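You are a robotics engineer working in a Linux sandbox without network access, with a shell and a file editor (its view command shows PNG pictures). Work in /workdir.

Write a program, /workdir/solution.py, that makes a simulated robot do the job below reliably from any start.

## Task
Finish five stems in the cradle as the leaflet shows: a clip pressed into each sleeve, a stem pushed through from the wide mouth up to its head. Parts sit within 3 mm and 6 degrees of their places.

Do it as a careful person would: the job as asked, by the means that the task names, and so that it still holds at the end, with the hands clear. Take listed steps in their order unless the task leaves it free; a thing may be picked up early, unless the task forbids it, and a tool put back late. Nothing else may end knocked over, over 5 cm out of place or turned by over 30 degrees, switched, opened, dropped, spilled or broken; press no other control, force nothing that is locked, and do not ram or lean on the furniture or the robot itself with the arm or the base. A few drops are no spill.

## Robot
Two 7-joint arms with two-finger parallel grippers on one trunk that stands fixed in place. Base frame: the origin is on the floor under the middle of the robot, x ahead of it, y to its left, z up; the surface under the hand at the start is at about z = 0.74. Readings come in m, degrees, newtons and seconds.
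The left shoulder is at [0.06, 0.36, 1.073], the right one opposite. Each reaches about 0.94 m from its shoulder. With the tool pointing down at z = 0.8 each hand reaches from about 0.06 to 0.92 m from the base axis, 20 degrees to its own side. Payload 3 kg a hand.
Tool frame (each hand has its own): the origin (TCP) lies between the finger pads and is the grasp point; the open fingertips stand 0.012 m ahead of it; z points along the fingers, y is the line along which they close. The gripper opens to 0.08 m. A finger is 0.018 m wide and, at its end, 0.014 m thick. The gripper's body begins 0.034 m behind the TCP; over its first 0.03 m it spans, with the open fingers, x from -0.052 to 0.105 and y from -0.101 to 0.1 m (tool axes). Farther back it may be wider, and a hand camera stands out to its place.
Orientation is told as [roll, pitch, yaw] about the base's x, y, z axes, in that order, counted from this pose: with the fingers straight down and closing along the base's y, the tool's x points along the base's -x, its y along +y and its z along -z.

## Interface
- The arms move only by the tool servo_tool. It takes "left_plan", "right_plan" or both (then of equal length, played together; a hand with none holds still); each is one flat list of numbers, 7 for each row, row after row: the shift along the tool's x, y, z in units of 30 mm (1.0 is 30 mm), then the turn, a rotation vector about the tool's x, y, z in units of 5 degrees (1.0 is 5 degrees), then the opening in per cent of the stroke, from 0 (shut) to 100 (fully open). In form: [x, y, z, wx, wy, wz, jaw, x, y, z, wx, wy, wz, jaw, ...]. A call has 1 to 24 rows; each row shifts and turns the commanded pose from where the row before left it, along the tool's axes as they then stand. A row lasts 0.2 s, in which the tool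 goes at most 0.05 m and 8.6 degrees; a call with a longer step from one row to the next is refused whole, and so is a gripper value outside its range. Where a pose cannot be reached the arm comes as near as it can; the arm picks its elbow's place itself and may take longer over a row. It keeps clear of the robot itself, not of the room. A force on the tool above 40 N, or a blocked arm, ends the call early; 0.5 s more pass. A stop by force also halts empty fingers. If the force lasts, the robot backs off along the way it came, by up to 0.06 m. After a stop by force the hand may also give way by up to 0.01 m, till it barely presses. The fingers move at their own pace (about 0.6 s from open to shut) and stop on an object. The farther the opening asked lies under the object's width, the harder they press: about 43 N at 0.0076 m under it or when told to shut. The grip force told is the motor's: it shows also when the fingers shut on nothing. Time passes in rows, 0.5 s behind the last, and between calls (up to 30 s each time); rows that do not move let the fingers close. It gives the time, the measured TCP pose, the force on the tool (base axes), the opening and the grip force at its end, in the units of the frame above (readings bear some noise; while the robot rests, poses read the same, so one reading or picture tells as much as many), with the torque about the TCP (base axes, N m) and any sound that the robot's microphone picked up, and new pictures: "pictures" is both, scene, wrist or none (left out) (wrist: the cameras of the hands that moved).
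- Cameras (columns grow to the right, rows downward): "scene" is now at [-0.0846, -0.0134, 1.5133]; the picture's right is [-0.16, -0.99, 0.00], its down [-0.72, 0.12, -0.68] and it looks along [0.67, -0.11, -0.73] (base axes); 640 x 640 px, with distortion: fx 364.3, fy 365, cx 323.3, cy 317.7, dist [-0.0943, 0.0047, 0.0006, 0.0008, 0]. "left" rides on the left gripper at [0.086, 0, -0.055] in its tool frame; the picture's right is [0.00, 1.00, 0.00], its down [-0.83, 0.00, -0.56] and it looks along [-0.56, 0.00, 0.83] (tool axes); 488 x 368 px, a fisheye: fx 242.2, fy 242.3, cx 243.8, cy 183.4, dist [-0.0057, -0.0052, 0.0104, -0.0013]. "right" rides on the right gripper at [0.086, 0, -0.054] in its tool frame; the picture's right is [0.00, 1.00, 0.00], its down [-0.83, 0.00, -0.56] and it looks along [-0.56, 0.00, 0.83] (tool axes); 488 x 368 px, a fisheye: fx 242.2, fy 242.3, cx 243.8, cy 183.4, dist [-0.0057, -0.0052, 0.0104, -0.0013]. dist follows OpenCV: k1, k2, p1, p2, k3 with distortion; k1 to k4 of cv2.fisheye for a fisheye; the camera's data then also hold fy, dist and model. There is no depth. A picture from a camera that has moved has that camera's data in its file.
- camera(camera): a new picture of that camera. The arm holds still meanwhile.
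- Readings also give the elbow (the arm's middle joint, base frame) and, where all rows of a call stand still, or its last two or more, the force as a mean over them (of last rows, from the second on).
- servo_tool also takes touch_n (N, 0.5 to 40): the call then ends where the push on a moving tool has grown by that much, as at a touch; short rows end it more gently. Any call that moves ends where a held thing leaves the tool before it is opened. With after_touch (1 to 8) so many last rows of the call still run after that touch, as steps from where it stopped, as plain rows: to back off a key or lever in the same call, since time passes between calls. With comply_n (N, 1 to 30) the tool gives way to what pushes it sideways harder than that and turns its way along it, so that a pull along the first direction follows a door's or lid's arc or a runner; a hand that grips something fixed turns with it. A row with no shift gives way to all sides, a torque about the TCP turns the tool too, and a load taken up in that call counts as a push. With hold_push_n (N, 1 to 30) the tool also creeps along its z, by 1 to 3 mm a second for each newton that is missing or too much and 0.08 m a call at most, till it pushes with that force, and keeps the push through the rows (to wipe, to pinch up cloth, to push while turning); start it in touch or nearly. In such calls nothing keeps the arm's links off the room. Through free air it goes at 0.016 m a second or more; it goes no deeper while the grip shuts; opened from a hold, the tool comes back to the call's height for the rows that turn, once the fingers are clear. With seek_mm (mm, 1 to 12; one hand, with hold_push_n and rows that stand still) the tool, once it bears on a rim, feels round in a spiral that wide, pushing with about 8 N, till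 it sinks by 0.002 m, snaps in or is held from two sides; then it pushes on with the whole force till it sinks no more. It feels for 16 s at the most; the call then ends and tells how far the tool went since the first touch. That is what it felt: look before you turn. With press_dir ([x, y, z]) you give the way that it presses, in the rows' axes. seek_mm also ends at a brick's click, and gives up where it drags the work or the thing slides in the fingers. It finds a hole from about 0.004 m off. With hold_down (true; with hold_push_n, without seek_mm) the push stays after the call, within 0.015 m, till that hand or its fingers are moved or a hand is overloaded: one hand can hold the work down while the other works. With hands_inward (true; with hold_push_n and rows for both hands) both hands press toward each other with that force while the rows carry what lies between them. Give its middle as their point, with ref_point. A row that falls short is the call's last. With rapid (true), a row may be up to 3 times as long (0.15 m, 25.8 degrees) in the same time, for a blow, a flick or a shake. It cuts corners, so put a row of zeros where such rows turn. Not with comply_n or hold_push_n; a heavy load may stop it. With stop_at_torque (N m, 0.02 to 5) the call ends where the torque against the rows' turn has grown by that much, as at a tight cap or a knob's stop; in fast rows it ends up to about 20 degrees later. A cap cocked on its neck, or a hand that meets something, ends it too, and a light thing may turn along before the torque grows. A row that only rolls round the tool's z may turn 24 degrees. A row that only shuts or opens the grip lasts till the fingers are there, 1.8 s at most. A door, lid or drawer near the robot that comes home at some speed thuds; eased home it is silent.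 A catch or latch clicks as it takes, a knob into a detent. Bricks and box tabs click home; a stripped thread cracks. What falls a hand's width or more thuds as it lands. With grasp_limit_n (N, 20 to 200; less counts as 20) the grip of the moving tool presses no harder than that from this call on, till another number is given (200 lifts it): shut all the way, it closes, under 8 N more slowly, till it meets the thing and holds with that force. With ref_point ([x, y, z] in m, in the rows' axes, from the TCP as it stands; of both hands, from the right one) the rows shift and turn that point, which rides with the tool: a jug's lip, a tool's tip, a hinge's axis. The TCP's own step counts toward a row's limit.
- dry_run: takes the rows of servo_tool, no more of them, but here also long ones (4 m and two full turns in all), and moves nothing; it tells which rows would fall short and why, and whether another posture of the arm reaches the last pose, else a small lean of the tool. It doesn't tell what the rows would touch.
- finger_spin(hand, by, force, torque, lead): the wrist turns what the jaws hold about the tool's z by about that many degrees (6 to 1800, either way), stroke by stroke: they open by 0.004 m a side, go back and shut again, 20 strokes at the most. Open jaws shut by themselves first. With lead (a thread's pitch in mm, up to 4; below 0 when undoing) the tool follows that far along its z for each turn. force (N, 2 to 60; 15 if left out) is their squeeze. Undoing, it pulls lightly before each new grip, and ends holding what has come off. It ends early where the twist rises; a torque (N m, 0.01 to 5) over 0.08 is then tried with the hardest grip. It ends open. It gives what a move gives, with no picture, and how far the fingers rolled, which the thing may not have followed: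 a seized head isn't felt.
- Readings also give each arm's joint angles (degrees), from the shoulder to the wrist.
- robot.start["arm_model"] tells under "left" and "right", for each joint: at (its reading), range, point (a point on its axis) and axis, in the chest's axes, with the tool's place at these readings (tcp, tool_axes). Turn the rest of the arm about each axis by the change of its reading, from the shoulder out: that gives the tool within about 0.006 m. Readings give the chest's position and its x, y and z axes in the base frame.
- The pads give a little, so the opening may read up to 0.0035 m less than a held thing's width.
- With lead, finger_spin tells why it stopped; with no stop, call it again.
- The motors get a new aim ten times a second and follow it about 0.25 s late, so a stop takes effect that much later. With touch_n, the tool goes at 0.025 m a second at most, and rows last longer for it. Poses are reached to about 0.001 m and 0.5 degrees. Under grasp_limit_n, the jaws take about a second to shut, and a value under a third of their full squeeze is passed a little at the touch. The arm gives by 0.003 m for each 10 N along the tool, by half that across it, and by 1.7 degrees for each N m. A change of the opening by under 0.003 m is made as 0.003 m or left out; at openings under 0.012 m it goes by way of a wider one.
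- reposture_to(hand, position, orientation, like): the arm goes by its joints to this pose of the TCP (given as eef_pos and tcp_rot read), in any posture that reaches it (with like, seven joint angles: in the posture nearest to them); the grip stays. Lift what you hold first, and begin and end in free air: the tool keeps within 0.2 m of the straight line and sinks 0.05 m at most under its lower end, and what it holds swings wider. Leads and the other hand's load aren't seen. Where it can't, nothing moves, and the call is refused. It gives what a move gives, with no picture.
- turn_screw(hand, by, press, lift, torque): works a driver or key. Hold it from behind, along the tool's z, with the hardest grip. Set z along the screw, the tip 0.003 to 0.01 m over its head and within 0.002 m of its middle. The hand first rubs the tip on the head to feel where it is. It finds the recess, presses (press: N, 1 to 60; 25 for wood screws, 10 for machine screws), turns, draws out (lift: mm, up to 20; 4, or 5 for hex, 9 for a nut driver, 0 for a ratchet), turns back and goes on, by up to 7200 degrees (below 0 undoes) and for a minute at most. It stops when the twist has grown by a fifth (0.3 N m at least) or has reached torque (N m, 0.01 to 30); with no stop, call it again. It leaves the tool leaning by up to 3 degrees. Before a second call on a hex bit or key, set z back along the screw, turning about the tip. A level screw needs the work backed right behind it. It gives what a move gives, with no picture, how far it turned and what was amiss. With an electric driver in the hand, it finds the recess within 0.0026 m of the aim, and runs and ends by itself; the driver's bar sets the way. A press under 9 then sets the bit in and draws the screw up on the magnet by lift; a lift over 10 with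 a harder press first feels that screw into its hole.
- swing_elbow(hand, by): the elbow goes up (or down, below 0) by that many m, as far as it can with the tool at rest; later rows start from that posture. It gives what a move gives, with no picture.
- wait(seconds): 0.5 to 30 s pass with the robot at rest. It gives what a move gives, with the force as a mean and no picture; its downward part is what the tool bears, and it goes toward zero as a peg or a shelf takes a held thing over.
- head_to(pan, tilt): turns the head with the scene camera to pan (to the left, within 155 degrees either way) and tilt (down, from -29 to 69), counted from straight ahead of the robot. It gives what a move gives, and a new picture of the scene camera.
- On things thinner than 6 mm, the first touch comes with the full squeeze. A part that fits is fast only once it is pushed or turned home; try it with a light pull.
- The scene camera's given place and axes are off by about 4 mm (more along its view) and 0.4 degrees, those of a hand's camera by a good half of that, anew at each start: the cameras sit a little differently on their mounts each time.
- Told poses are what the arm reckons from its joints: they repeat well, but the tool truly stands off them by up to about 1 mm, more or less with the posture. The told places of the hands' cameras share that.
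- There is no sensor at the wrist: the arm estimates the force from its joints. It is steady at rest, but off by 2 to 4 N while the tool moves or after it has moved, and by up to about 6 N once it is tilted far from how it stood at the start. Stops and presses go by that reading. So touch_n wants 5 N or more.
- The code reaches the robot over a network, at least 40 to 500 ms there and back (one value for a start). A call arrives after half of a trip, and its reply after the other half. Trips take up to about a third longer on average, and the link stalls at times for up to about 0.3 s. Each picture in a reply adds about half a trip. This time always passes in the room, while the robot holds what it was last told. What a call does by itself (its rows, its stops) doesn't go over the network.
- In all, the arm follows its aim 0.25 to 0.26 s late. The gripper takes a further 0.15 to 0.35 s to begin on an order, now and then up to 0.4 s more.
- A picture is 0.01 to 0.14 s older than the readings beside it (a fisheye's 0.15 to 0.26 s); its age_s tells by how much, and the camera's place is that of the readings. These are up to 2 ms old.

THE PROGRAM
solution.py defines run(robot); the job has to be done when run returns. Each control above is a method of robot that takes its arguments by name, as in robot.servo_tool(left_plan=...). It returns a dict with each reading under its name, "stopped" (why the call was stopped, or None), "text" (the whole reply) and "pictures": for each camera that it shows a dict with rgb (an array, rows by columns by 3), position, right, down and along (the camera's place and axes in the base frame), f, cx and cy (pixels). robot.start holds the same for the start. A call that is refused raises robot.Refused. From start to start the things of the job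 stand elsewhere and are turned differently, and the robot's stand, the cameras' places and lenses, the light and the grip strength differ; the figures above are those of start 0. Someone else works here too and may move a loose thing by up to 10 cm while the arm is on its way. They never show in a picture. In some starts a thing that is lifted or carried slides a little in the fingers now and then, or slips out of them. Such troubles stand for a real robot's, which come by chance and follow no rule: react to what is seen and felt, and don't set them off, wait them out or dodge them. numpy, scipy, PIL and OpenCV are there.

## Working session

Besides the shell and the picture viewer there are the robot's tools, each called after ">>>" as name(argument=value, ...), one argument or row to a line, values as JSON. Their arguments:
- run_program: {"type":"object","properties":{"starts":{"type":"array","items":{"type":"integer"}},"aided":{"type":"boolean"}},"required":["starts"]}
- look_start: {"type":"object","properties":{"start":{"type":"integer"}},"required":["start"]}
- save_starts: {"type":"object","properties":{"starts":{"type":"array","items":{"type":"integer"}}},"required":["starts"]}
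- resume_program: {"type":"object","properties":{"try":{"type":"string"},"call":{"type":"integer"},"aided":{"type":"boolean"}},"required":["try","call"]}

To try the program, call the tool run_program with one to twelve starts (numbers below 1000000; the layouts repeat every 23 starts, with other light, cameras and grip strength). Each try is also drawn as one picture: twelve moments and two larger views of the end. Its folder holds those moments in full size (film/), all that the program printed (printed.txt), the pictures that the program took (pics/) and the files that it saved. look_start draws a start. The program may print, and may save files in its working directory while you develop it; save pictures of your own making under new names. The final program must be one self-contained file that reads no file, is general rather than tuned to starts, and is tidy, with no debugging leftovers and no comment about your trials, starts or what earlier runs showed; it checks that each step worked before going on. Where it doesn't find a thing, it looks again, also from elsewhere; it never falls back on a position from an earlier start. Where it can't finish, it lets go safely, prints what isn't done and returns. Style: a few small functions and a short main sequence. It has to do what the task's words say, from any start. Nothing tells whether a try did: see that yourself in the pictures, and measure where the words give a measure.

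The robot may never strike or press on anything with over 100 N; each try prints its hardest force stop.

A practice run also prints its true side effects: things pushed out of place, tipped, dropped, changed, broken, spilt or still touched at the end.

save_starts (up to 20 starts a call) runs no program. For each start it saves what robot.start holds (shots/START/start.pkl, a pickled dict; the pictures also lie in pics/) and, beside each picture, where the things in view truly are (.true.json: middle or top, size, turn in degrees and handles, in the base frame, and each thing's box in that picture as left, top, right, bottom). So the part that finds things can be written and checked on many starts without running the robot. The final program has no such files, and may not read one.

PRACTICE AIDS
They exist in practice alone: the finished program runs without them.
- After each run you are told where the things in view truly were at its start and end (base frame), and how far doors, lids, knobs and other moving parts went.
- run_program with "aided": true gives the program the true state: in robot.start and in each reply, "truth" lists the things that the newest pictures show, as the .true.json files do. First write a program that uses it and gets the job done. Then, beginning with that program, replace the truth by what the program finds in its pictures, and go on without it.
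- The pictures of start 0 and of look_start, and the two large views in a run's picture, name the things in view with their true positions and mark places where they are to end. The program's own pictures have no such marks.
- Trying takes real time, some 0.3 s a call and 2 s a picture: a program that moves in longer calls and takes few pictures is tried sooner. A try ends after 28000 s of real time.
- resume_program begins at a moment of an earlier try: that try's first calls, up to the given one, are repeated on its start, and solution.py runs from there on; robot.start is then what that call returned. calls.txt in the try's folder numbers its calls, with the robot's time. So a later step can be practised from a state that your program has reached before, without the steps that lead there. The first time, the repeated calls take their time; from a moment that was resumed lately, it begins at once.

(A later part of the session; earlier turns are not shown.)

```bash
cd /workdir && ls && wc -l src/* && cat build.sh && cat src/a_geometry.py src/b_vision.py
```

```text
build.sh
calib_dev.py
calib_dev2.py
calib_dev3.py
dev.py
exp_head.py
geo.py
lib0.py
lib1.py
mkcp.py
mont.py
pics
runs
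shots
solution.py
src
start0
sub.py
t1.py
t10.py
t11.py
t12.py
t13.py
t14.py
t15.py
t16.py
t17.py
t18.py
t19.py
t2.py
t20.py
t21.py
t22.py
t3.py
t4.py
t5.py
t6.py
t7.py
t8.py
t9.py
t_cal.py
tmp
tv.py
up.py
  117 src/a_geometry.py
  136 src/b_vision.py
  127 src/base.py
  127 src/base_old.py
  276 src/c_find.py
  108 src/d_arms.py
  202 src/e_plan.py
  106 src/f_job.py
  160 src/g_steps.py
  199 src/h_stems.py
   40 src/i_main.py
   45 src/survey_exp.py
   17 src/x1.py
   14 src/x2.py
   11 src/x3.py
   19 src/x4.py
   35 src/x5.py
  127 src/z_dev.py
 1866 total
#!/bin/bash
# build.sh [dev files...]
cd /workdir; cat src/a_geometry.py src/b_vision.py src/c_find.py src/d_arms.py src/e_plan.py src/f_job.py $(ls src/g_*.py src/h_*.py src/i_*.py 2>/dev/null) "$@" > solution.py; python -c "import solution" && wc -l solution.py
import itertools
from dataclasses import dataclass, replace

import cv2
import numpy as np
from scipy.ndimage import distance_transform_edt, maximum_filter, minimum_filter
from scipy.spatial.transform import Rotation

UP = np.array([0.0, 0.0, 1.0])
FINGERS_DOWN = np.diag([-1.0, 1.0, -1.0])
TABLE = 740.0


# ---------------------------------------------------------------- geometry

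def turn(axes, angles):
    return Rotation.from_euler(axes, angles, degrees=True).as_matrix()


def attitude(angles):
    """Tool axes for (yaw, lean, roll). A positive lean raises the camera's side of the hand."""
    return turn('ZXY', np.asarray(angles, float)[..., [0, 2, 1]]) @ FINGERS_DOWN


def angles_of(axes, rough_yaw):
    yaw, roll, lean = Rotation.from_matrix(axes @ FINGERS_DOWN).as_euler('ZXY', degrees=True)
    return np.array([rough_yaw + wrap(yaw - rough_yaw), lean, roll])


def unit(vector):
    return vector / np.linalg.norm(vector, axis=-1, keepdims=True)


def wrap(angle):
    return (angle + 180) % 360 - 180


def bearing(vector):
    return np.degrees(np.arctan2(vector[..., 1], vector[..., 0]))


def heading(yaw):
    return np.stack([np.cos(np.radians(yaw)), np.sin(np.radians(yaw)), np.zeros_like(yaw)], axis=-1)


def apart(a, b):
    """The distance between places as seen from above."""
    return np.linalg.norm(np.subtract(a, b)[..., :2], axis=-1)


def grid(*ranges):
    """Every combination of the values, one in each row."""
    return np.array(list(itertools.product(*ranges)), float)


def rod(start, end, radius):
    """The corners of a cylinder along x."""
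    ring = [heading(a)[:2] * radius for a in range(0, 360, 20)]
    return np.array([[x, y, z] for x in (start, end) for y, z in ring])


@dataclass(eq=False)
class Thing:
    """A part or fixture: where its origin is, and where its x axis points."""
    kind: str
    p: np.ndarray
    yaw: float
    score: float = 0.0

    def at(self, points):
        return self.p + np.asarray(points, float) @ turn('z', self.yaw).T

    def local(self, points):
        return (points - self.p) @ turn('z', self.yaw)


# ---------------------------------------------------------------- the parts and the cradle

SHAPES = {
    'sleeve': [rod(-34, -8, 8), rod(-8, 34, 7.4), grid((-5.5, 9.5), (-5.5, 5.5), (0, 8.5))]
              + [grid((x - 0.9, x + 0.9), (-11.5, 11.5), (-1.5, 0.5)) for x in (-8.4, 10.6, 15.2)],
    'clip': [grid((-5.8, 5.8), (-3.8, 3.8), (-2.5, 2.5))],
    'clip face down': [grid((-5.8, 5.8), (-3.8, 3.8), (-2.5, 2.5))],
    'clip on its side': [grid((-5.8, 5.8), (-2.5, 2.5), (-3.8, 3.8))],
    'stem': [grid((0, 15), (-5.75, 5.75), (-4, 4)), rod(15, 26, 4), rod(26, 203, 3.25)],
    'shaft': [rod(-60, 60, 3.25)],
    'tip': [rod(0, 9, 2.7), rod(9, 15, 1.6), rod(15, 22, 2.5)],
    'bar': [grid((-90, 90), (-18, 18), (0, 4)), grid((-90, 90), (-5, 5), (0, 12))],
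}
STRIP = (38.0, 112.5)
CRADLE_BLOCKS = [((-116, 116), (-41, 149), 8), ((-113, 113), (-38, 38), 30), ((-113, 113), (112.5, 132), 27),
                 ((-107, 107), (-33, -22), 38), ((-107, 107), (22, 33), 38)]
SEAT_HEIGHT, REST_HEIGHT = TABLE + 35.5, TABLE + 15
MAP_X, MAP_Y = np.arange(400, 1060), np.arange(-660, 700)


def pocket_of(sleeve):
    return Thing('clip', sleeve.at([1.9, 0, 10]), sleeve.yaw)


def stem_in(sleeve, short=0, higher=0):
    """A stem on a sleeve's axis, short of home by so much."""
    return Thing('stem', sleeve.at([-49.5 - short, 0, higher]), sleeve.yaw)


@dataclass(eq=False)
class Station:
    """A seat of the cradle, and what has been put together in it."""
    seat: Thing
    sleeve: Thing = None
    clip: bool = False
    stem: bool = False

    def parts(self):
        if not self.sleeve:
            return []
        return [self.sleeve] + [pocket_of(self.sleeve)] * self.clip + [stem_in(self.sleeve)] * self.stem


# ---------------------------------------------------------------- pictures

PAD_BIAS = np.array([3.05, -0.03, -2.01])


def finger_solids(gap):
    """Pads and links of both fingers, in the tool's axes."""
    sections = [(12, 0, 14), (-6, 0, 15), (-20, 12, 28), (-34, 12, 28)]
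    rings = [grid((-9, 9), (gap / 2 + inner, gap / 2 + outer), [z]) for z, inner, outer in sections]
    return [np.vstack(pair) * [1, side, 1] for pair in zip(rings, rings[1:]) for side in (1, -1)]


def sample(image, pixels):
    flat = np.asarray(pixels, np.float32).reshape(-1, pixels.shape[-2], 2)
    values = cv2.remap(image, flat, None, cv2.INTER_LINEAR, borderMode=cv2.BORDER_REPLICATE)
    return values.reshape(pixels.shape[:-1] + image.shape[2:])


def blur(image, sigma):
    return cv2.GaussianBlur(image, (0, 0), sigma)


def camera_pose(picture):
    return np.array(picture['position']) * 1000, np.array([picture[key] for key in ('right', 'down', 'along')])


class View:
    """A hand camera's picture, with the pose of the hand that took it."""

    def __init__(self, picture, hand):
        self.picture, self.hand = picture, hand
        given_place, self.axes = camera_pose(picture)
        self.tool_axes, self.gap = self.axes.T @ hand.camera_axes, hand.gap
        self.tcp = given_place - self.tool_axes @ hand.camera_place
        self.place = given_place + self.tool_axes @ hand.camera_offset
        self.focal = np.array([picture['f'], picture['fy']])
        self.centre = np.array([picture['cx'], picture['cy']])
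        self.lens = np.r_[picture['dist'][::-1], 1.0]
        self.colour = np.log(blur(picture['rgb'].astype(np.float32), 0.5) + 10)
        self.light = self.colour.max(axis=2)
        self.warmth = self.colour[..., 0] - self.colour[..., 2]
        self.unblack = self.light + 0.6 * np.abs(self.warmth - 0.1)
        self.unlike_stem = -self.colour[..., 1]
        self.free = self.free_of_hand()

    def project(self, points):
        d = (points - self.place) @ self.axes.T
        radius = np.hypot(d[..., 0], d[..., 1]) + 1e-9
        angle = np.arctan2(radius, d[..., 2])
        scale = angle * np.polyval(self.lens, angle ** 2) / radius
        return d[..., :2] * scale[..., None] * self.focal + self.centre

    def from_tool(self, points):
        return self.tcp + points @ self.tool_axes.T

    def free_of_hand(self):
        mask = np.zeros(self.light.shape, np.uint8)
        cv2.circle(mask, self.centre.astype(int).tolist(), int(self.focal[0]), 1, -1)
        mask[[0, -1]] = 0
        body = [grid((-21, 21), (y, y + 20), (-34, -60)) for y in range(-100, 100, 20)]
        for solid in finger_solids(self.gap) + body:
            hull = cv2.convexHull(self.project(self.from_tool(solid)).round().astype(np.int32))
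            cv2.fillConvexPoly(mask, hull, 0)
        return cv2.erode(mask, np.ones((3, 3)))

    def shows(self, points):
        return sample(self.free, self.project(points)) > 0

    def outline(self, solids, spacing):
        """Visible points on the outline of convex solids, and the outward normals in the picture."""
        pixels = [self.project(solid).astype(np.float32) for solid in solids]
        hulls = [cv2.convexHull(corners, returnPoints=False).ravel() for corners in pixels]
        points, normals = [], []
        for solid, corners, hull in zip(solids, pixels, hulls):
            for a, b in zip(hull, np.roll(hull, -1)):
                count = max(round(np.linalg.norm(solid[b] - solid[a]) / spacing), 1)
                along = corners[b] - corners[a]
                if np.linalg.norm(along) > 0.8:
                    points += list(solid[a] + np.outer((np.arange(count) + 0.5) / count, solid[b] - solid[a]))
                    normals += [np.array([along[1], -along[0]]) / np.linalg.norm(along)] * count
        points, normals = np.array(points), np.array(normals)
        beside = self.project(points) + normals
        keep = self.shows(points)
        for corners, hull in zip(pixels, hulls):
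            keep &= [cv2.pointPolygonTest(corners[hull], pixel, False) < 0 for pixel in beside.tolist()]
        return points[keep], normals[keep]

    def align(self, image, points, normals, motions, reach):
        """How far along each motion the edges fit the image's outward rises best, and how well."""
        if len(points) < 6:
            return np.zeros(len(motions)), 0.0
        motions = np.array([np.broadcast_to(motion, points.shape) for motion in motions])
        per_pixel = 1 / np.linalg.norm(self.project(points + motions) - self.project(points), axis=2).mean(axis=1)
        counts = np.ceil(np.divide(reach, 1.5 * per_pixel))
        stages = [(grid(*[np.arange(-n, n + 1) for n in counts]) * 1.5, 1.2, 1.8)]
        stages += [(grid(*[range(-2, 3) if n else [0] for n in counts]) * step, 0.6, 1.1) for step in (0.6, 0.25, 0.1)]
        best = np.zeros(len(motions))
        for steps, sigma, width in stages:
            trials, smooth = best + steps * per_pixel, blur(image, sigma)
            pixels = self.project(points + np.tensordot(trials, motions, 1))
            rise = sample(smooth, pixels + normals * width) - sample(smooth, pixels - normals * width)
            scores = np.tanh(rise / 0.6).mean(axis=1)
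            best = trials[scores.argmax()]
        return best, scores.max()

    def slide(self, image, thing, points, normals, reach):
        """The thing, shifted and turned on its level to where its edges fit best."""
        motions = [heading(thing.yaw), heading(thing.yaw + 90), np.cross(UP, points - thing.p) * np.pi / 180]
        (x, y, spin), score = self.align(image, points, normals, motions, reach)
        return replace(thing, p=thing.at([x, y, 0]), yaw=wrap(thing.yaw + spin), score=score)

    def fit(self, thing, reach, image=None):
        """Fits the outline of a thing that is lower in the image than its ground: by default, blacker."""
        solids = [thing.at(solid) for solid in SHAPES[thing.kind]]
        return self.slide(self.unblack if image is None else image, thing, *self.outline(solids, 1.0), reach)


def camera_offset(view):
    """How far the camera sits from its given place, from the edges of the open pads."""
    points, outward = [], []
    for side in (1, -1):
        edges = [((8, 8.1, -5), (7.9, 8.1, 9.9), (0, 1, 0)), ((-8, 6.9, -5), (8, 6.7, -5), (0, 1, 0)),
                 ((-8, 1, -5), (-8, 6.9, -5), (0, 0, -1)), ((7.9, 2, 9.9), (7.9, 8.1, 9.9), (0, 0, 1))]
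        for start, end, away in edges:
            line = (np.linspace(start, end, 16)[2:-2] + [0, view.gap / 2, 0]) * [1, side, 1]
            pixels = view.project(view.from_tool(line))
            normal = np.gradient(pixels, axis=0)[:, ::-1] * [1, -1]
            beyond = view.project(view.from_tool(line + np.multiply(away, [1, side, 1]) * 0.1)) - pixels
            normal *= np.sign((normal * beyond).sum(axis=1, keepdims=True))
            points.append(line + PAD_BIAS)
            outward.append(normal / np.linalg.norm(normal, axis=1, keepdims=True))
    shift, score = view.align(view.light, view.from_tool(np.vstack(points)), np.vstack(outward),
                              view.tool_axes.T, [7, 6, 7])
    return -shift, score
```

```bash
cd /workdir && cat src/c_find.py
```

```text
# ---------------------------------------------------------------- finding things

def level(xs, ys, z):
    return np.stack(np.broadcast_arrays(xs[:, None], ys[None, :], z), axis=-1).astype(float)


def from_above(view, image, places):
    """The image's values at these places, and which of them the camera sees steeply enough."""
    pixels = view.project(places)
    steep = apart(places, view.place) < 1.3 * (view.place[2] - places[..., 2])
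    return sample(image, pixels), (sample(view.free, pixels) > 0) & steep


def around(view, z):
    return level(*[np.arange(middle - 240, middle + 240, 2.0) for middle in view.place[:2]], z)


def shifted(image, by):
    return cv2.warpAffine(image, np.float32([[1, 0, -by[1]], [0, 1, -by[0]]]), image.shape[::-1],
                          borderMode=cv2.BORDER_REPLICATE)


def peaks(strength, valid, spacing, least):
    found = np.argwhere((strength == maximum_filter(strength, spacing)) & (strength > least) & valid)
    return sorted(map(tuple, found), key=lambda cell: -strength[cell])


def dark_lines(image, length, flank, step):
    """For each cell: how much darker than both its flanks a line through it is, and its direction."""
    yaws, answers = np.arange(0, 180, step), []
    for yaw in yaws:
        kernel = np.zeros((length + 1, length + 1), np.uint8)
        ends = [(8 * length * (1 + side * heading(yaw)[1::-1])).astype(int).tolist() for side in (1, -1)]
        cv2.line(kernel, *ends, 255, 1, cv2.LINE_AA, 4)
        line = cv2.filter2D(image, -1, kernel / kernel.sum())
        answers.append(np.minimum(*[shifted(line, heading(yaw + side) * flank) for side in (90, -90)]) - line)
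    return np.max(answers, axis=0), yaws[np.argmax(answers, axis=0)]


def dark_spots(image, radius):
    """For each cell: how much darker it is than most of a ring round it."""
    ring = np.sort([shifted(image, heading(yaw) * radius) for yaw in np.arange(0, 360, 22.5)], axis=0)
    return ring[2] - image


def share_of_views(views, warmth):
    """The cells of the table's map that most views show to be cooler in colour than this."""
    cool, seen = 0, 0
    for view in views:
        image, valid = from_above(view, view.warmth, level(MAP_X, MAP_Y, TABLE + 4))
        cool, seen = cool + (valid & (image < warmth)), seen + valid
    return cv2.morphologyEx(np.uint8(cool > 0.4 * seen), cv2.MORPH_CLOSE, np.ones((7, 7)))


def spot_cradle(views):
    """The cradle's rough place, from the broad blue strip between its seats and its rest bar."""
    blue = cv2.morphologyEx(share_of_views(views, -0.2), cv2.MORPH_OPEN, np.ones((25, 25)))
    for contour in cv2.findContours(blue, cv2.RETR_EXTERNAL, cv2.CHAIN_APPROX_NONE)[0]:
        (column, row), sides, angle = cv2.minAreaRect(contour)
        if 200 < max(sides) < 260 and 48 < min(sides) < 120:
            strip = Thing('cradle', np.array([MAP_X[0] + row, MAP_Y[0] + column, TABLE]), (45 - angle) % 90 - 45)
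            return replace(strip, p=strip.at([0, -np.mean(STRIP), 0]))
    return None


def fit_cradle(view, cradle):
    """Fits the edges of the blue strip; the camera has to be above the strip."""
    for reach in ([10, 12, 3], [2, 2, 1]):
        strip = cradle.at(grid((-116, 116), STRIP, [8]))
        cradle = view.slide(view.warmth, cradle, *view.outline([strip], 3.0), reach)
    return cradle


def block_shift(view, cradle):
    """How far along the seats this picture shows their block to be from where the cradle is thought to stand."""
    points, normals = view.outline([cradle.at(grid((-113, 113), (-37.6, 38.9), [27]))], 1.0)
    x, y, _ = cradle.local(points).T
    near, across = (abs(x - cradle.local(view.place)[0]) < 80) & (abs(x) < 112), heading(cradle.yaw + 90)
    image = np.abs(view.warmth - 0.1) - 0.7 * view.colour.min(axis=2)
    (shift, _), score = view.align(image, points[near], normals[near], [across, np.outer(np.sign(y[near]), across)], [4, 1])
    return across * shift * (score > 0.15)


def fit_stem(view, stem, reach, sleeve=None):
    """Fits a stem's outline, save what a sleeve hides; the head's edges are taken closer together, so that they count."""
    points, normals = view.outline([stem.at(solid) for solid in SHAPES['stem']], 0.7)
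    keep = (stem.local(points)[:, 0] < 27) | (np.arange(len(points)) % 6 == 0)
    if sleeve:
        keep &= np.abs(sleeve.local(points)[:, 0] - 2) > 38
    return view.slide(view.unlike_stem, stem, points[keep], normals[keep], reach)


def find_stems(view, least=0.52):
    """The stems that lie on the table or on their rest; a stem's origin is the back of its head."""
    places = around(view, REST_HEIGHT)
    dim, valid = from_above(view, blur(view.unlike_stem, 1.0), places)
    yellow = np.abs(from_above(view, blur(view.warmth, 1.0), places)[0] - 0.42) < 0.28
    strength, yaws = dark_lines(np.where(valid, dim, np.median(dim)), 70, 4, 2.5)
    stems = []
    for cell in peaks(strength, valid & yellow, 9, 0.35):
        if not any(covers(stem, places[cell]) for stem in stems):
            line = view.fit(Thing('shaft', places[cell], yaws[cell]), [0, 3, 3], view.unlike_stem)
            ways = [Thing('stem', line.at([-105 * side, 0, 0]), line.yaw + 90 - 90 * side) for side in (1, -1)]
            stem = fit_stem(view, max((fit_stem(view, way, [70, 0, 0]) for way in ways), key=score_of), [3, 2, 1])
            if stem.score > least and view.shows(stem.at(grid((-5, 20, 60), [0], [0]))).all():
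                stems.append(stem)
    return stems


def roll_of(view, stem):
    """By how many eighths of a turn a stem is rolled to its left, from where the dark slot in its head shows."""
    facing = round((90 - bearing(stem.local(view.place)[1:])) / 45)
    contrasts = {facing + 2: 0.15}
    for eighths in (facing - 1, facing, facing + 1):
        face = level(np.arange(1, 10), np.array([-3.75, -1, 0, 1, 3.75]), 3.5) @ turn('x', -45 * eighths).T
        dark = sample(view.unlike_stem, view.project(stem.at(face))).mean(axis=0)
        contrasts[eighths] = dark[1:-1].mean() - max(dark[0], dark[-1])
    return max(contrasts, key=contrasts.get) % 4


def find_bar(view):
    """The white bar that may lie among the parts."""
    places = around(view, TABLE + 4)
    image, valid = from_above(view, view.warmth, places)
    strength, yaws = dark_lines(blur(image, 3.0), 80, 13, 6)
    bars = [view.fit(Thing('bar', places[cell] * [1, 1, 0] + TABLE * UP, yaws[cell]), [14, 6, 4], view.warmth)
            for cell in peaks(strength, valid & (np.abs(image - 0.1) < 0.3), 31, 0.25)]
    return [bar for bar in bars if bar.score > 0.3 and view.shows(bar.at(grid((-80, 80), [0], [0]))).all()]


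def read_clip(view, seen, yaw):
    """Fits a clip in a close picture. Face up, it shows a dark recess away from its roller's end."""
    flat, upright = [max((view.fit(Thing(kind, seen.p + rise * UP, yaw + spin), [2, 2, 15]) for spin in range(-75, 90, 30)),
                         key=score_of) for kind, rise in (('clip', 0), ('clip on its side', 1.3))]
    behind, ahead, rails = [np.median(sample(view.light, view.project(flat.at(grid(xs, ys, [2]))))) for xs, ys in (
        ((-3, -2.5, -2, -1.5), (-1.2, 0, 1.2)), ((1.5, 2, 2.5, 3), (-1.2, 0, 1.2)), (range(-3, 4), (-2.9, 2.9)))]
    if abs(np.median(sample(view.warmth, view.project(flat.at(grid(range(-4, 5), (-2, 0, 2), [2]))))) - 0.1) > 0.27:
        return replace(flat, score=0)
    if min(rails - min(ahead, behind), abs(ahead - behind)) > 0.15:
        return flat if behind < ahead else replace(flat, yaw=wrap(flat.yaw + 180))
    return max(replace(flat, kind='clip face down'), upright, key=score_of)


def covers(part, p):
    corners = np.vstack(SHAPES[part.kind])[:, :2]
    return ((corners.min(axis=0) - 5 < part.local(p)[:2]) & (part.local(p)[:2] < corners.max(axis=0) + 5)).all()


def score_of(thing):
    return thing.score


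def cell_of(points):
    return (np.clip(points[..., 0] - MAP_X[0] + 0.5, 0, len(MAP_X) - 1).astype(int),
            np.clip(points[..., 1] - MAP_Y[0] + 0.5, 0, len(MAP_Y) - 1).astype(int))


def paint(heights, corners):
    """Raises a height map to the top of a convex solid."""
    hull = cv2.convexHull(np.int32(cell_of(corners)[::-1]).T.copy())
    mask = cv2.fillConvexPoly(np.zeros(heights.shape, np.uint8), hull, 1)
    heights[mask > 0] = np.maximum(heights[mask > 0], corners[:, 2].max())


class Bench:
    """What is known of the table: the cradle and its stations, the leaflet behind it and the loose things."""

    def __init__(self):
        self.cradle, self.stations, self.things = None, [], []
        self.fixed = np.full((len(MAP_X), len(MAP_Y)), TABLE, np.float32)
        self.leaflet = self.fixed + np.float32(60 + 1.75 * np.maximum(MAP_X - 900, 0))[:, None]
        self.in_the_way = self.fixed.copy()

    def furnish(self, cradle, views):
        """Maps the cradle, the rest under the stems, and the leaflet."""
        self.cradle, stems = cradle, self.loose('stem')
        self.stations = [Station(Thing('sleeve', cradle.at([x, 0, SEAT_HEIGHT - TABLE]), cradle.yaw + 90)) for x in (90, 45, 0, -45, -90)]
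        for xs, ys, top in CRADLE_BLOCKS:
            paint(self.fixed, cradle.at(grid(xs, ys, [top])))
        if stems:
            middle = Thing('rest', np.median([stem.p for stem in stems], axis=0), np.median([stem.yaw for stem in stems]))
            paint(self.fixed, middle.at(grid((55, 175), (-95, 95), [-3])))
        self.in_the_way = maximum_filter(np.where(self.fixed > TABLE + 8, self.fixed + 10, 0), 3)
        pale = share_of_views(views, 0.36) * (maximum_filter(self.fixed, 15) == TABLE)
        pale[MAP_X < cradle.p[0] + 90] = 0
        behind = np.maximum.accumulate(cv2.morphologyEx(pale, cv2.MORPH_OPEN, np.ones((31, 61))), axis=0)
        behind[MAP_X > cradle.p[0] + 200] = 1
        self.leaflet = np.float32(TABLE + 1.75 * np.cumsum(maximum_filter(behind, (9, 21)), axis=0))

    def seated(self):
        return [part for station in self.stations for part in station.parts()]

    def seat_in(self, view, station):
        """A station's seat, where this picture shows it."""
        return replace(station.seat, p=station.seat.p + block_shift(view, self.cradle))

    def sleeve_in(self, view, station, play):
        """The sleeve that the picture shows lying the right way round between the lips of a seat, if any."""
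        seat = self.seat_in(view, station)
        sleeve, reversed_ = [view.fit(replace(seat, yaw=seat.yaw + flip), [6, 5, 6]) for flip in (0, 180)]
        off = np.abs(np.r_[seat.local(sleeve.p)[:2], wrap(sleeve.yaw - seat.yaw)])
        return sleeve if sleeve.score > max(0.4, reversed_.score) and (off < [play, 3, 4]).all() else None

    def floor(self, points):
        return self.fixed[cell_of(points)]

    def open_to(self, view, points):
        """Which points are on the table, and not hidden by the cradle or what is seated in it."""
        rays = [points + (view.place - points) * rise / (view.place[2] - points[..., 2:]) for rise in (0, 10, 20, 30)]
        x, y = np.moveaxis(self.cradle.local(points)[..., :2], -1, 0)
        return (np.all([self.in_the_way[cell_of(ray)] < ray[..., 2] for ray in rays], axis=0)
                & (self.leaflet[cell_of(points)] == TABLE) & (x > -247) & (y > -420) & (y < 480))

    def resting(self, view, kind, p, yaw):
        """The part that is seen in the direction of p, lying on the table or on the cradle's plate."""
        z = min(self.floor(p), TABLE + 8) - SHAPES[kind][0][:, 2].min() if p[2] < SEAT_HEIGHT else p[2]
        return Thing(kind, view.place + (p - view.place) * (view.place[2] - z) / (view.place[2] - p[2]), yaw)

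    def darkness(self, view, z):
        """The picture laid out on the table's level or the seats': places, their light and tint, and which count."""
        places = around(view, z)
        image, valid = from_above(view, blur(view.unblack, 1.0), places)
        tint = 1.5 * np.maximum(np.abs(from_above(view, blur(view.warmth, 1.0), places)[0] - 0.1) - 0.2, 0)
        there = self.open_to(view, places) if z < SEAT_HEIGHT else self.floor(places) > TABLE + 28
        return places, image, tint, minimum_filter(valid, 5) & there

    def dark_parts(self, view):
        """The loose sleeves and clips that a picture from above shows."""
        seated, found = self.seated(), []
        for z in (SEAT_HEIGHT, TABLE + 5):
            places, image, tint, valid = self.darkness(view, z)
            strength, yaws = dark_lines(blur(image, 1.5), 30, 9, 10)
            for cell in peaks(strength - tint, valid, 15, 0.7):
                if not any(covers(other, places[cell]) for other in seated):
                    rough = view.fit(self.resting(view, 'sleeve', places[cell], yaws[cell]), [14, 5, 10])
                    sleeve = max((view.fit(replace(rough, yaw=rough.yaw + flip), [3, 2, 4]) for flip in (0, 180)), key=score_of)
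                    found += [sleeve] * (sleeve.score > 0.45 and not any(covers(other, sleeve.p) for other in found))
        strength = dark_spots(blur(image, 0.7), 5.5) - tint
        for cell in peaks(strength, valid, 7, 0.55):
            clip = replace(self.resting(view, 'clip', places[cell], 0), score=strength[cell] / 2.5)
            found += [clip] * (not any(covers(other, clip.p) for other in found))
        return found

    def stems(self, view, least=0.52):
        """The loose stems that a picture from above shows."""
        return [stem for stem in find_stems(view, least)
                if (np.abs(self.cradle.local(stem.at([100, 0, 0]))[:2] - [0, 75]) > [130, 95]).any()]

    def loose(self, kind):
        return [thing for thing in self.things if thing.kind.startswith(kind)]

    def note(self, sightings):
        """Each sighting takes the place of what was thought to lie there."""
        for new in sorted(sightings, key=score_of):
            middle = new.at(np.vstack(SHAPES[new.kind]).mean(axis=0))
            self.things = [old for old in self.things if old.kind[:4] != new.kind[:4] or not covers(old, middle)] + [new]
        self.things = [thing for thing in self.things if thing.kind != 'clip'
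                       or not any(covers(sleeve, thing.p) for sleeve in self.loose('sleeve'))]

    def heights(self, without=None):
        """The height of everything that a hand could run into."""
        heights = np.maximum(self.fixed, self.leaflet)
        for thing in self.things + self.seated():
            for solid in SHAPES[thing.kind] * (thing is not without):
                paint(heights, thing.at(solid))
        return heights

    def free_spots(self, part):
        """Places on the table with room to set this part down and take it again."""
        spots = grid(np.arange(570, 780, 20), self.cradle.p[1] + np.arange(-120, 390, 20), [TABLE])
        room = distance_transform_edt(self.heights(part) == TABLE)[cell_of(spots)]
        spots, room = spots[room > 22 + SHAPES[part.kind][0].max()], room[room > 22 + SHAPES[part.kind][0].max()]
        effort = apart(spots, [600, 100, 0]) - 4 * np.minimum(room, 60)
        return spots[np.argsort(effort)] - SHAPES[part.kind][0][:, 2].min() * UP
```

```bash
cd /workdir && cat src/d_arms.py src/e_plan.py src/f_job.py
```

```text
# ---------------------------------------------------------------- the arms

class Hand:
    """One arm. Rows are relative, so the commanded pose (aim, angles) is kept here."""

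    def __init__(self, robot, name):
        self.robot, self.name = robot, name
        self.side = 1 if name == 'left' else -1
        self.shoulder = 1000 * np.add(robot.start['chest position'], robot.start['arm_model'][name]['point'][0])
        self.snaps = 0
        self.read(robot.start)
        self.sync()
        self.jaw = self.gap
        place, axes = camera_pose(robot.start['pictures'][name])
        self.camera_place, self.camera_axes = self.axes.T @ (place - self.p), axes @ self.axes
        self.camera_offset = np.zeros(3)

    def read(self, reply):
        self.p = np.array(reply[self.name + '_eef_pos']) * 1000
        self.axes = turn('xyz', reply[self.name + '_tcp_rot']) @ FINGERS_DOWN
        self.gap = reply[self.name + '_finger_gap'] * 1000
        self.twist = reply[self.name + '_joint angles'][6]
        self.snaps += reply['text'].count('snap')

    def sync(self):
        self.aim, self.angles = self.p, angles_of(self.axes, bearing(self.p - self.shoulder) + self.side * self.twist)

    def reach(self, p, angles):
        """Whether the arm is long enough and its wrist turns far enough; and the yaw as the wrist counts it."""
        along = attitude(angles)[..., 2]
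        to_wrist = p - 207 * along - self.shoulder
        span = np.hypot((to_wrist * along).sum(axis=-1), np.linalg.norm(np.cross(to_wrist, along), axis=-1) - 88)
        twist = wrap(self.side * (bearing(to_wrist) - np.asarray(angles)[..., 0]) - 45) + 45
        return (span > 330) & (span < 715) & (np.abs(twist - 45) < 140), bearing(to_wrist) - self.side * twist

    def rows(self, way, step, swing):
        """Servo rows through a list of (place, angles), from the commanded pose on."""
        rows, p, angles = [], self.aim, self.angles
        for goal, goal_angles in way:
            count = int(np.ceil(max(np.linalg.norm(goal - p) / step, np.linalg.norm(goal_angles - angles) / swing, 1)))
            for next_p, next_angles in zip(np.linspace(p, goal, count + 1)[1:], np.linspace(angles, goal_angles, count + 1)[1:]):
                axes = attitude(angles)
                spin = Rotation.from_matrix(axes.T @ attitude(next_angles)).as_rotvec(degrees=True)
                rows.append(np.r_[axes.T @ (next_p - p) / 30, spin / 5, np.clip(self.jaw / 0.8, 0, 100)])
                p, angles = next_p, next_angles
        return rows

    def follow(self, way, jaw=None, step=45, swing=8, rest=0, **options):
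        """Moves through the poses; False if the move was stopped."""
        self.jaw = self.jaw if jaw is None else jaw
        rows = self.rows(way + way[-1:] * rest, step, swing)
        for first in range(0, len(rows), 24):
            reply = self.robot.servo_tool(**{self.name + '_plan': np.ravel(rows[first:first + 24]).tolist()}, **options)
            self.read(reply)
            if reply['stopped'] or 'out of reach' in reply['text']:
                self.sync()
                return False
        self.aim, self.angles = way[-1]
        return True

    def go(self, p, angles=None, **options):
        return self.follow([(p, self.angles if angles is None else angles)], **options)

    def rise(self, by, **options):
        return self.go(self.aim + by * UP, **options)

    def grip(self, jaw, **options):
        return self.go(self.aim, jaw=jaw, **options)

    def settle(self, p, within):
        """Moves to p nearby, and corrects the aim till the hand is measured to stand there."""
        if np.linalg.norm(p - self.p) > 2:
            self.go(p, rest=1)
        for _ in range(4):
            if np.abs(p - self.p).max() < within or not self.go(self.aim + 0.7 * (p - self.p), rest=1):
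                break

    def lower(self, p):
        """Lowers the hand to p; False if it touched something on the way."""
        self.settle(np.r_[p[:2], self.p[2]], 0.9)
        for height in (p[2] + 9, p[2]):
            if self.p[2] > height + 1 and not self.rise(height - self.p[2], touch_n=6):
                return self.p[2] < p[2] + 2
            self.settle(np.r_[p[:2], min(height, self.p[2] + 2)], 0.7)
        return True

    def press(self):
        """Presses down with a growing force till something snaps, and eases off again."""
        start, aim, snaps = self.p, self.aim, self.snaps
        down = 0.15 * heading(bearing(self.shoulder - start)) - UP
        for depth in (5, 3, 3, 3, 3):
            if self.snaps == snaps:
                self.go(self.aim + depth * down + (start - self.p) * [0.6, 0.6, 0], step=1.7)
        self.go(aim, step=5, rest=1)
        return self.snaps > snaps

    def let_go(self):
        self.grip(min(self.gap + 13, 80))
        self.rise(20, step=10)

    def holds(self):
        return self.jaw == 0 and self.gap > 3

    def look(self):
        self.go(self.aim, rest=1)
        return View(self.robot.camera(camera=self.name)['pictures'][self.name], self)


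# ---------------------------------------------------------------- planning

def hand_model():
    """Points on the underside of the shut hand, and how far each moves with the opening."""
    across = np.linspace(-1, 1, 15)
    fingers = np.vstack([grid(xs, across * outer, [z]) for xs, outer, z in (
        ((-8.7, 0, 8.7), 14, 12), ((-8.7, 8.7), 14, 4), ((-8.7, 8.7), 15, -6), ((-8.7, 8.7), 28, -20))])
    body = np.vstack([grid((-21, 0, 21), np.linspace(-100, 100, 23), [-33.5]), grid((-32, 32), across * 100, [-70]),
                      grid((-52, -36), (-16, 0, 16), (-39, -77)), grid((74, 90, 107), (-20, -7, 7, 20), (-46, -79)),
                      grid((-50, 50), (-30, 0, 30), (-105, -200))])
    spread = np.r_[np.resize(across / 2, len(fingers)), np.zeros(len(body))]
    return np.vstack([fingers, body]), np.outer(spread, [0, 1, 0])


HAND_POINTS, HAND_SPREAD = hand_model()


def hand_points(p, angles, opening):
    return p[..., None, :] + (HAND_POINTS + np.multiply.outer(opening, HAND_SPREAD)) @ np.swapaxes(attitude(angles), -1, -2)


def grasp_table(middle, angles, opening, cost, lies=0, square=False, depth=None):
    """Hand poses in a part's frame, with `middle` at a depth between the pads, or else at their lowest edge.

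    `lies` is the hand's yaw to the part once the jaws have turned it; a square grasp holds it by its ends.
    """
    if depth is None:
        between = np.array([0, 0, 12]) + np.outer(np.sign(angles[:, 1]), [-8.7, 0, 0])
        middle = middle + np.outer(np.abs(np.sin(np.radians(angles[:, 2]))) * (opening / 2 + 14), UP)
    else:
        between = np.outer(depth, [0, 0, 1])
    table = np.recarray(len(angles), [('tcp', float, 3), ('angles', float, 3), ('opening', float), ('cost', float),
                                      ('lies', float), ('square', bool)])
    table.tcp = middle - np.einsum('nij,nj->ni', attitude(angles), between)
    table.angles, table.opening, table.cost, table.lies, table.square = angles, opening, cost, lies, square
    return table


def patch_shift(lean, depth):
    """A leaning pad touches a part in a triangle: how far behind that its lowest corner is."""
    return np.sign(lean) * np.minimum(0.67 * depth / np.tan(np.radians(2 * np.abs(lean) + 1e-6)), 2 + depth / 2.2)


def sleeve_grasps():
    """By the ends, or across the barrel; an askew sleeve turns between the jaws."""
    leans = (0, 15, 25, 35, 45, -15)
    yaw, lean, x, z = grid((90, -90), leans, (0, -3, 3), (-3, 1.5)).T
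    middle = heading(yaw) * patch_shift(lean, 8 - z)[:, None] + np.c_[x, 0 * x, z]
    ends = grasp_table(middle, np.c_[yaw, lean, 0 * yaw], 80.0, abs(lean - 27) / 20 + abs(x) / 2 + (z + 3) / 3,
                       yaw, (lean > 20) & (x == 0))
    lies, askew, lean, x = grid((0, 180), range(-45, 46, 15), leans, (-21, 26)).T
    middle = heading(lies + askew) * patch_shift(lean, 7)[:, None] + np.c_[x, 0 * x, 0 * x - 4.5]
    sides = grasp_table(middle, np.c_[lies + askew, lean, 0 * lean], 28 + 0.7 * abs(askew),
                        2 + abs(askew) / 15 + abs(lean - 20) / 20, lies)
    return np.concatenate([ends, sides]).view(np.recarray)


def clip_grasps(kind):
    """Besides the square grasps: askew ones, ones by an edge, and ones in which a finger sweeps the clip along."""
    length, _, height = 2 * SHAPES[kind][0].max(axis=0)
    yaw, lean, roll, aside, sweep = grid(range(-180, 180, 15), (0, 10, 20, 25, 30, 35, 45, -15), (0, -4, 4),
                                         range(-2, 3), (0, -3, 3, -16, 16, -28, 28)).T
    lies = np.round(yaw / 90) * 90
    square = (abs(yaw) == 90) & (lean >= 20) & (roll == 0) & (aside == 0) & (sweep == 0)
    cost = abs(yaw - lies) / 20 + abs(sweep) / 8 + abs(aside) / 2 + abs(roll) / 2 + abs(lean - 22) / 30
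    depth = height - np.where(square, 2.3, 1.0)
    shift = patch_shift(lean, depth) + aside * np.where(lean == 0, 4.2, 2)
    middle = heading(yaw) * shift[:, None] + heading(yaw + 90) * sweep[:, None] + np.outer(height / 2 - depth, UP)
    opening = length + 7 + abs(yaw - lies) / 20 + 2 * np.maximum(abs(sweep) - 1, 0)
    return grasp_table(middle, np.c_[yaw, lean, roll], opening, cost, lies, square)[(roll == 0) | (abs(sweep) < 4)]


def presses():
    """Poses of the shut hand in which its lowest point is at the origin."""
    yaw, lean, roll, along = grid(range(-180, 180, 15), (0, 10, 20, 30, 40, -15), range(-16, 17, 8), (-1, 0, 1)).T
    middle = heading(yaw + 90) * (14 * np.sign(roll) + 10 * along)[:, None]
    cost = abs(roll) / 6 + abs(along) + abs(lean) / 20
    return grasp_table(middle, np.c_[yaw, lean, roll], 0.0, cost)[(roll == 0) | (along == 0)]


def tip_grasps(kind, lean, shift):
    """A clip that is taken by its ends at one lean and let go at the other falls on its next face."""
    yaw = np.array([90.0] if 'side' in kind else [90.0, -90.0])
    middle = heading(yaw) * shift + (0.6 + SHAPES[kind][0][:, 2].min()) * UP
    return grasp_table(middle, np.c_[yaw, 0 * yaw + lean, 0 * yaw], 19.0, 0, yaw)


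def stem_grasps():
    """Grasps of the head; and the same rolled towards the robot, in which the arm reaches farther."""
    lean, roll, depth = grid((-26, -20, -14, -7, 0), range(0, -19, -2), (6.5, 8, 9.5)).T
    cost = abs(roll) / 8 + abs(lean + 17) / 20 + abs(depth - 7) / 3
    return [grasp_table(np.array([1.5, 0, 0]), np.c_[0 * lean, lean, rolled], 17.0, cost, depth=depth) for rolled in (0 * roll, roll)]


def pushes():
    """Poses of the shut hand in which a fingertip's corner stands behind a stem's head, beside the cord."""
    yaw, lean = grid((90, 100, 110), (25, 35, 40, 45, 50)).T
    table = grasp_table(np.array([0, 1.5, 0]), np.c_[yaw, lean, 0 * yaw], 0.0, abs(lean - 40) / 15 + (yaw - 90) / 20, depth=12 + 0 * yaw)
    table.tcp -= attitude(table.angles) @ [8.7, -14, 0]
    return table


GRASPS = {kind: clip_grasps(kind) if 'clip' in kind else sleeve_grasps() for kind in SHAPES if kind[:4] in ('clip', 'slee')}
PRESSES, PUSHES, (STEM_GRASPS, STEM_HOLDS) = presses(), pushes(), stem_grasps()


def pose_on(part, grasp):
    return part.at(grasp.tcp), grasp.angles + [part.yaw, 0, 0]


@dataclass(eq=False)
class Move:
    """A way to bring a part to a goal: the hand, its grasp, and its poses at both ends."""
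    cost: float
    hand: Hand
    grasp: np.record
    part: Thing
    goal: Thing
    start: tuple
    end: tuple


def cost_of(move):
    return move.cost


class Room:
    """The free space above the table. After failures, doubt makes the choice among grasps vary."""

    def __init__(self, heights, doubt=0):
        self.doubt = doubt
        margins = (1, 2, 4, 7, 12)
        grown = [maximum_filter(heights, 2 * margin + 1) for margin in margins]
        self.maps = [tops + (margin - 1) / 2 * (tops > TABLE + 20) for tops, margin in zip(grown, margins)]

    def leeway(self, points):
        """How many of the five ever wider margins round each set of points are free."""
        cells = cell_of(points)
        return sum((heights[cells] < points[..., 2]).all(axis=-1) for heights in self.maps)

    def cost(self, hand, p, angles, opening):
        """What the hand risks in each of the poses: infinite if it is blocked or out of reach."""
        cost = np.full(len(p), np.inf)
        near = np.flatnonzero(hand.reach(p, angles)[0])
        for some in np.array_split(near, len(near) // 1000 + 1) * (len(near) > 0):
            leeway = self.leeway(hand_points(p[some], angles[some], np.broadcast_to(opening, len(p))[some]))
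            cost[some] = np.array([np.inf, 6, 3, 1.2, 0.4, 0])[leeway]
        return cost

    def cheapest(self, hands, part, *stages):
        """The best move of a part. Each stage is a table of grasps and the place where the hand takes them up."""
        moves = []
        for hand in hands:
            cost = stages[0][0].cost + self.doubt * np.random.random(len(stages[0][0]))
            for grasps, place in stages:
                left = np.isfinite(cost)
                if left.any():
                    cost[left] += self.cost(hand, *pose_on(place, grasps[left]), grasps.opening[left])
            best = cost.argmin()
            start, end = [pose_on(place, grasps[best]) for grasps, place in (stages[0], stages[-1])]
            moves.append(Move(cost[best], hand, stages[0][0][best], part, stages[-1][1], start, end))
        return min(moves, key=cost_of)

    def straight(self, hands, part, goals):
        """The best move that finishes with a part: to a goal, the first ones rather, or else over on its next face."""
        if part.kind not in ('sleeve', 'clip'):
            move = self.cheapest(hands, part, (tip_grasps(part.kind, -22, -7), part), (tip_grasps(part.kind, 47, 6), part))
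            return replace(move, goal=replace(part, kind='clip on its side', yaw=move.end[1][0] - 90))
        square = GRASPS[part.kind][GRASPS[part.kind].square]
        moves = [self.cheapest(hands, part, (square, part), (square, replace(goal, p=goal.p + 30 * UP))) for goal in goals]
        moves = [replace(move, goal=goal, end=pose_on(goal, move.grasp)) for move, goal in zip(moves, goals)]
        return min(moves, key=lambda move: move.cost + goals.index(move.goal))

    def aside(self, hands, part, goals, spots):
        """The best move to a free spot from which the part can go straight on."""
        pick = self.cheapest(hands[:1], part, (GRASPS[part.kind], part))
        moves = []
        for spot, yaw in itertools.product(spots if pick.cost < np.inf else [], range(0, 360, 30)):
            p, angles = pose_on(Thing(part.kind, spot, yaw + pick.grasp.lies - pick.grasp.angles[0]), pick.grasp)
            risk = self.cost(pick.hand, p[None], angles[None], pick.grasp.opening)[0]
            if risk < 2:
                goal = Thing(part.kind, spot, yaw)
                onward = min(self.straight(hands, goal, goals).cost, 6)
                moves.append(replace(pick, cost=pick.cost + risk + onward, goal=goal, end=(p, angles)))
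        return min(moves, key=cost_of, default=replace(pick, cost=np.inf))

    def drag(self, hands, part):
        """The best way to slide a clip under a fingertip to where it can be gripped."""
        top, plain = SHAPES[part.kind][0][:, 2].max() * UP, GRASPS[part.kind][GRASPS[part.kind].cost < 1.5]
        moves = []
        for length, way in grid((20, 35, 50, 75, 100), range(0, 360, 15)):
            path = part.p + np.outer(np.linspace(0, length, 13), heading(way))
            floor = self.maps[1][cell_of(path)]
            goal = replace(part, p=np.r_[path[-1, :2], floor[-1]] + top)
            if floor[2:].max() < part.p[2]:
                onward = self.cheapest(hands, goal, (plain, goal)).cost + length / 30 + (part.p[2] - goal.p[2]) / 4
                if onward < min([9] + [move.cost for move in moves]):
                    move = self.cheapest(hands, part, *[(PRESSES, replace(part, p=p + top)) for p in path[::4]])
                    moves.append(replace(move, cost=move.cost + onward, goal=goal))
        return moves


# ---------------------------------------------------------------- moving about

CRUISE = TABLE + 62


class Unfinished(Exception):
    """A step of the job cannot be done."""


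class Mishap(Exception):
    """A part was lost on the way, or would not go in."""


class Rig:
    """Both hands and the bench that they work on."""

    def __init__(self, robot):
        self.left, self.right = self.hands = [Hand(robot, 'left'), Hand(robot, 'right')]
        self.bench = Bench()

    def other(self, hand):
        return self.left if hand is self.right else self.right

    def room(self, hand):
        """The free space for a hand. The other one is in its way only while it holds something."""
        heights, other = self.bench.heights(), self.other(hand)
        if other.holds():
            paint(heights, np.vstack(hand_points(other.p + grid((-50, 50), (-50, 50), [0]), other.angles, 40)))
        return Room(heights)

    def glide(self, hand, p, angles, **options):
        """Takes the hand up, over everything on the table and clear of the leaflet, to a pose at or above p."""
        room, way = self.room(hand), []
        angles = np.r_[hand.reach(p, angles)[1], angles[1:]]
        count = int(max(np.linalg.norm(p - hand.aim) / 38, np.linalg.norm(angles - hand.angles) / 7.8)) + 2
        for index, pose in enumerate(np.linspace(np.r_[hand.aim, hand.angles], np.r_[p, angles], count)):
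            q, turned = pose[:3], pose[3:]
            q[2] += max(CRUISE - hand_points(q, turned, hand.jaw)[:, 2].min(), 0)
            inward = q + np.outer(np.arange(0, 200, 4) * (0 < index < count - 1), heading(bearing(hand.shoulder - q)))
            way.append((inward[np.argmax(room.cost(hand, inward, np.tile(turned, (50, 1)), 80) < 1)], turned))
        return hand.follow(way[:1] + way, rest=1, **options)

    def park(self, hand):
        p = np.array([480.0, 540 * hand.side, 1020])
        if apart(hand.aim, p) > 50:
            twist = np.clip(hand.side * (bearing(p - hand.shoulder) - hand.angles[0]), -80, 170)
            self.glide(hand, p, np.array([bearing(p - hand.shoulder) - hand.side * twist, 0, 0]))

    def travel(self, hand, p, angles, **options):
        if not self.other(hand).holds():
            self.park(self.other(hand))
        return self.glide(hand, p, angles, **options)

    def carry(self, hand, p, angles):
        if not self.travel(hand, p, angles) or not hand.holds():
            raise Mishap

    def look_at(self, p, offsets, hands=None):
        """A picture of p, with the camera at one of the offsets from it: by choice, as far off as the first."""
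        yaw, lean, index = grid(range(-180, 180, 15), range(0, 51, 10), range(len(offsets))).T
        angles, offsets = np.c_[yaw, lean, 0 * yaw], offsets[index.astype(int)]
        axes, distance = attitude(angles), np.linalg.norm(offsets, axis=1)
        askew = np.degrees(np.arccos(np.clip((axes @ [0.31, 0, -0.95] * offsets).sum(axis=1) / distance, -1, 1)))
        options = []
        for hand in hands or self.hands:
            poses = p + offsets - axes @ hand.camera_place
            cost = (abs(distance - distance[0]) / 15 + np.where(askew < 24, askew / 25, np.inf)
                    + abs(hand.reach(poses, angles)[1] - hand.angles[0]) / 120 + apart(hand.aim, p) / 300)
            cost[askew < 24] += 2 * self.room(hand).cost(hand, poses[askew < 24], angles[askew < 24], 80)
            options.append((cost.min(), hand, poses[cost.argmin()], angles[cost.argmin()]))
        cost, hand, pose, angles = min(options, key=lambda option: option[0])
        if cost == np.inf or not self.travel(hand, pose, angles, jaw=80):
            return None
        if pose[2] < hand.aim[2]:
            hand.go(pose, touch_n=8)
        return hand.look()

    def look_down(self, p, heights, hands=None):
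        return self.look_at(p, np.outer(heights, UP), hands)

    def sweep(self, shift, height):
        """Pictures of the whole work area."""
        stops = [(self.right, 625, -270), (self.right, 830, -270), (self.right, 830, -70), (self.right, 625, -70),
                 (self.left, 625, 390), (self.left, 830, 390), (self.left, 830, 170), (self.left, 625, 170)]
        views = [self.look_down(np.array([x, y, TABLE]) + shift, [height, height + 40], [hand]) for hand, x, y in stops]
        return [view for view in views if view]

    def note_all(self, views):
        self.bench.note([thing for view in views
                         for thing in self.bench.dark_parts(view) + self.bench.stems(view) + find_bar(view)])

    def survey(self):
        """Calibrates the hand cameras, and finds the cradle and the parts."""
        views = self.sweep(np.zeros(3), 230)
        for hand in self.hands:
            hand.camera_offset = np.median([camera_offset(view)[0] for view in views if view.hand is hand], axis=0)
        views = [View(view.picture, view.hand) for view in views]
        cradle = spot_cradle(views) or spot_cradle(views + self.sweep(np.array([-40, 90, 0]), 280))
        if not cradle:
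            raise Unfinished('the cradle was not found')
        view = self.look_down(cradle.at([0, np.mean(STRIP), 0]), [190, 230])
        self.bench.note([stem for view in views for stem in find_stems(view)])
        self.bench.furnish(fit_cradle(view, cradle), views)
        self.note_all(views + [view])
```

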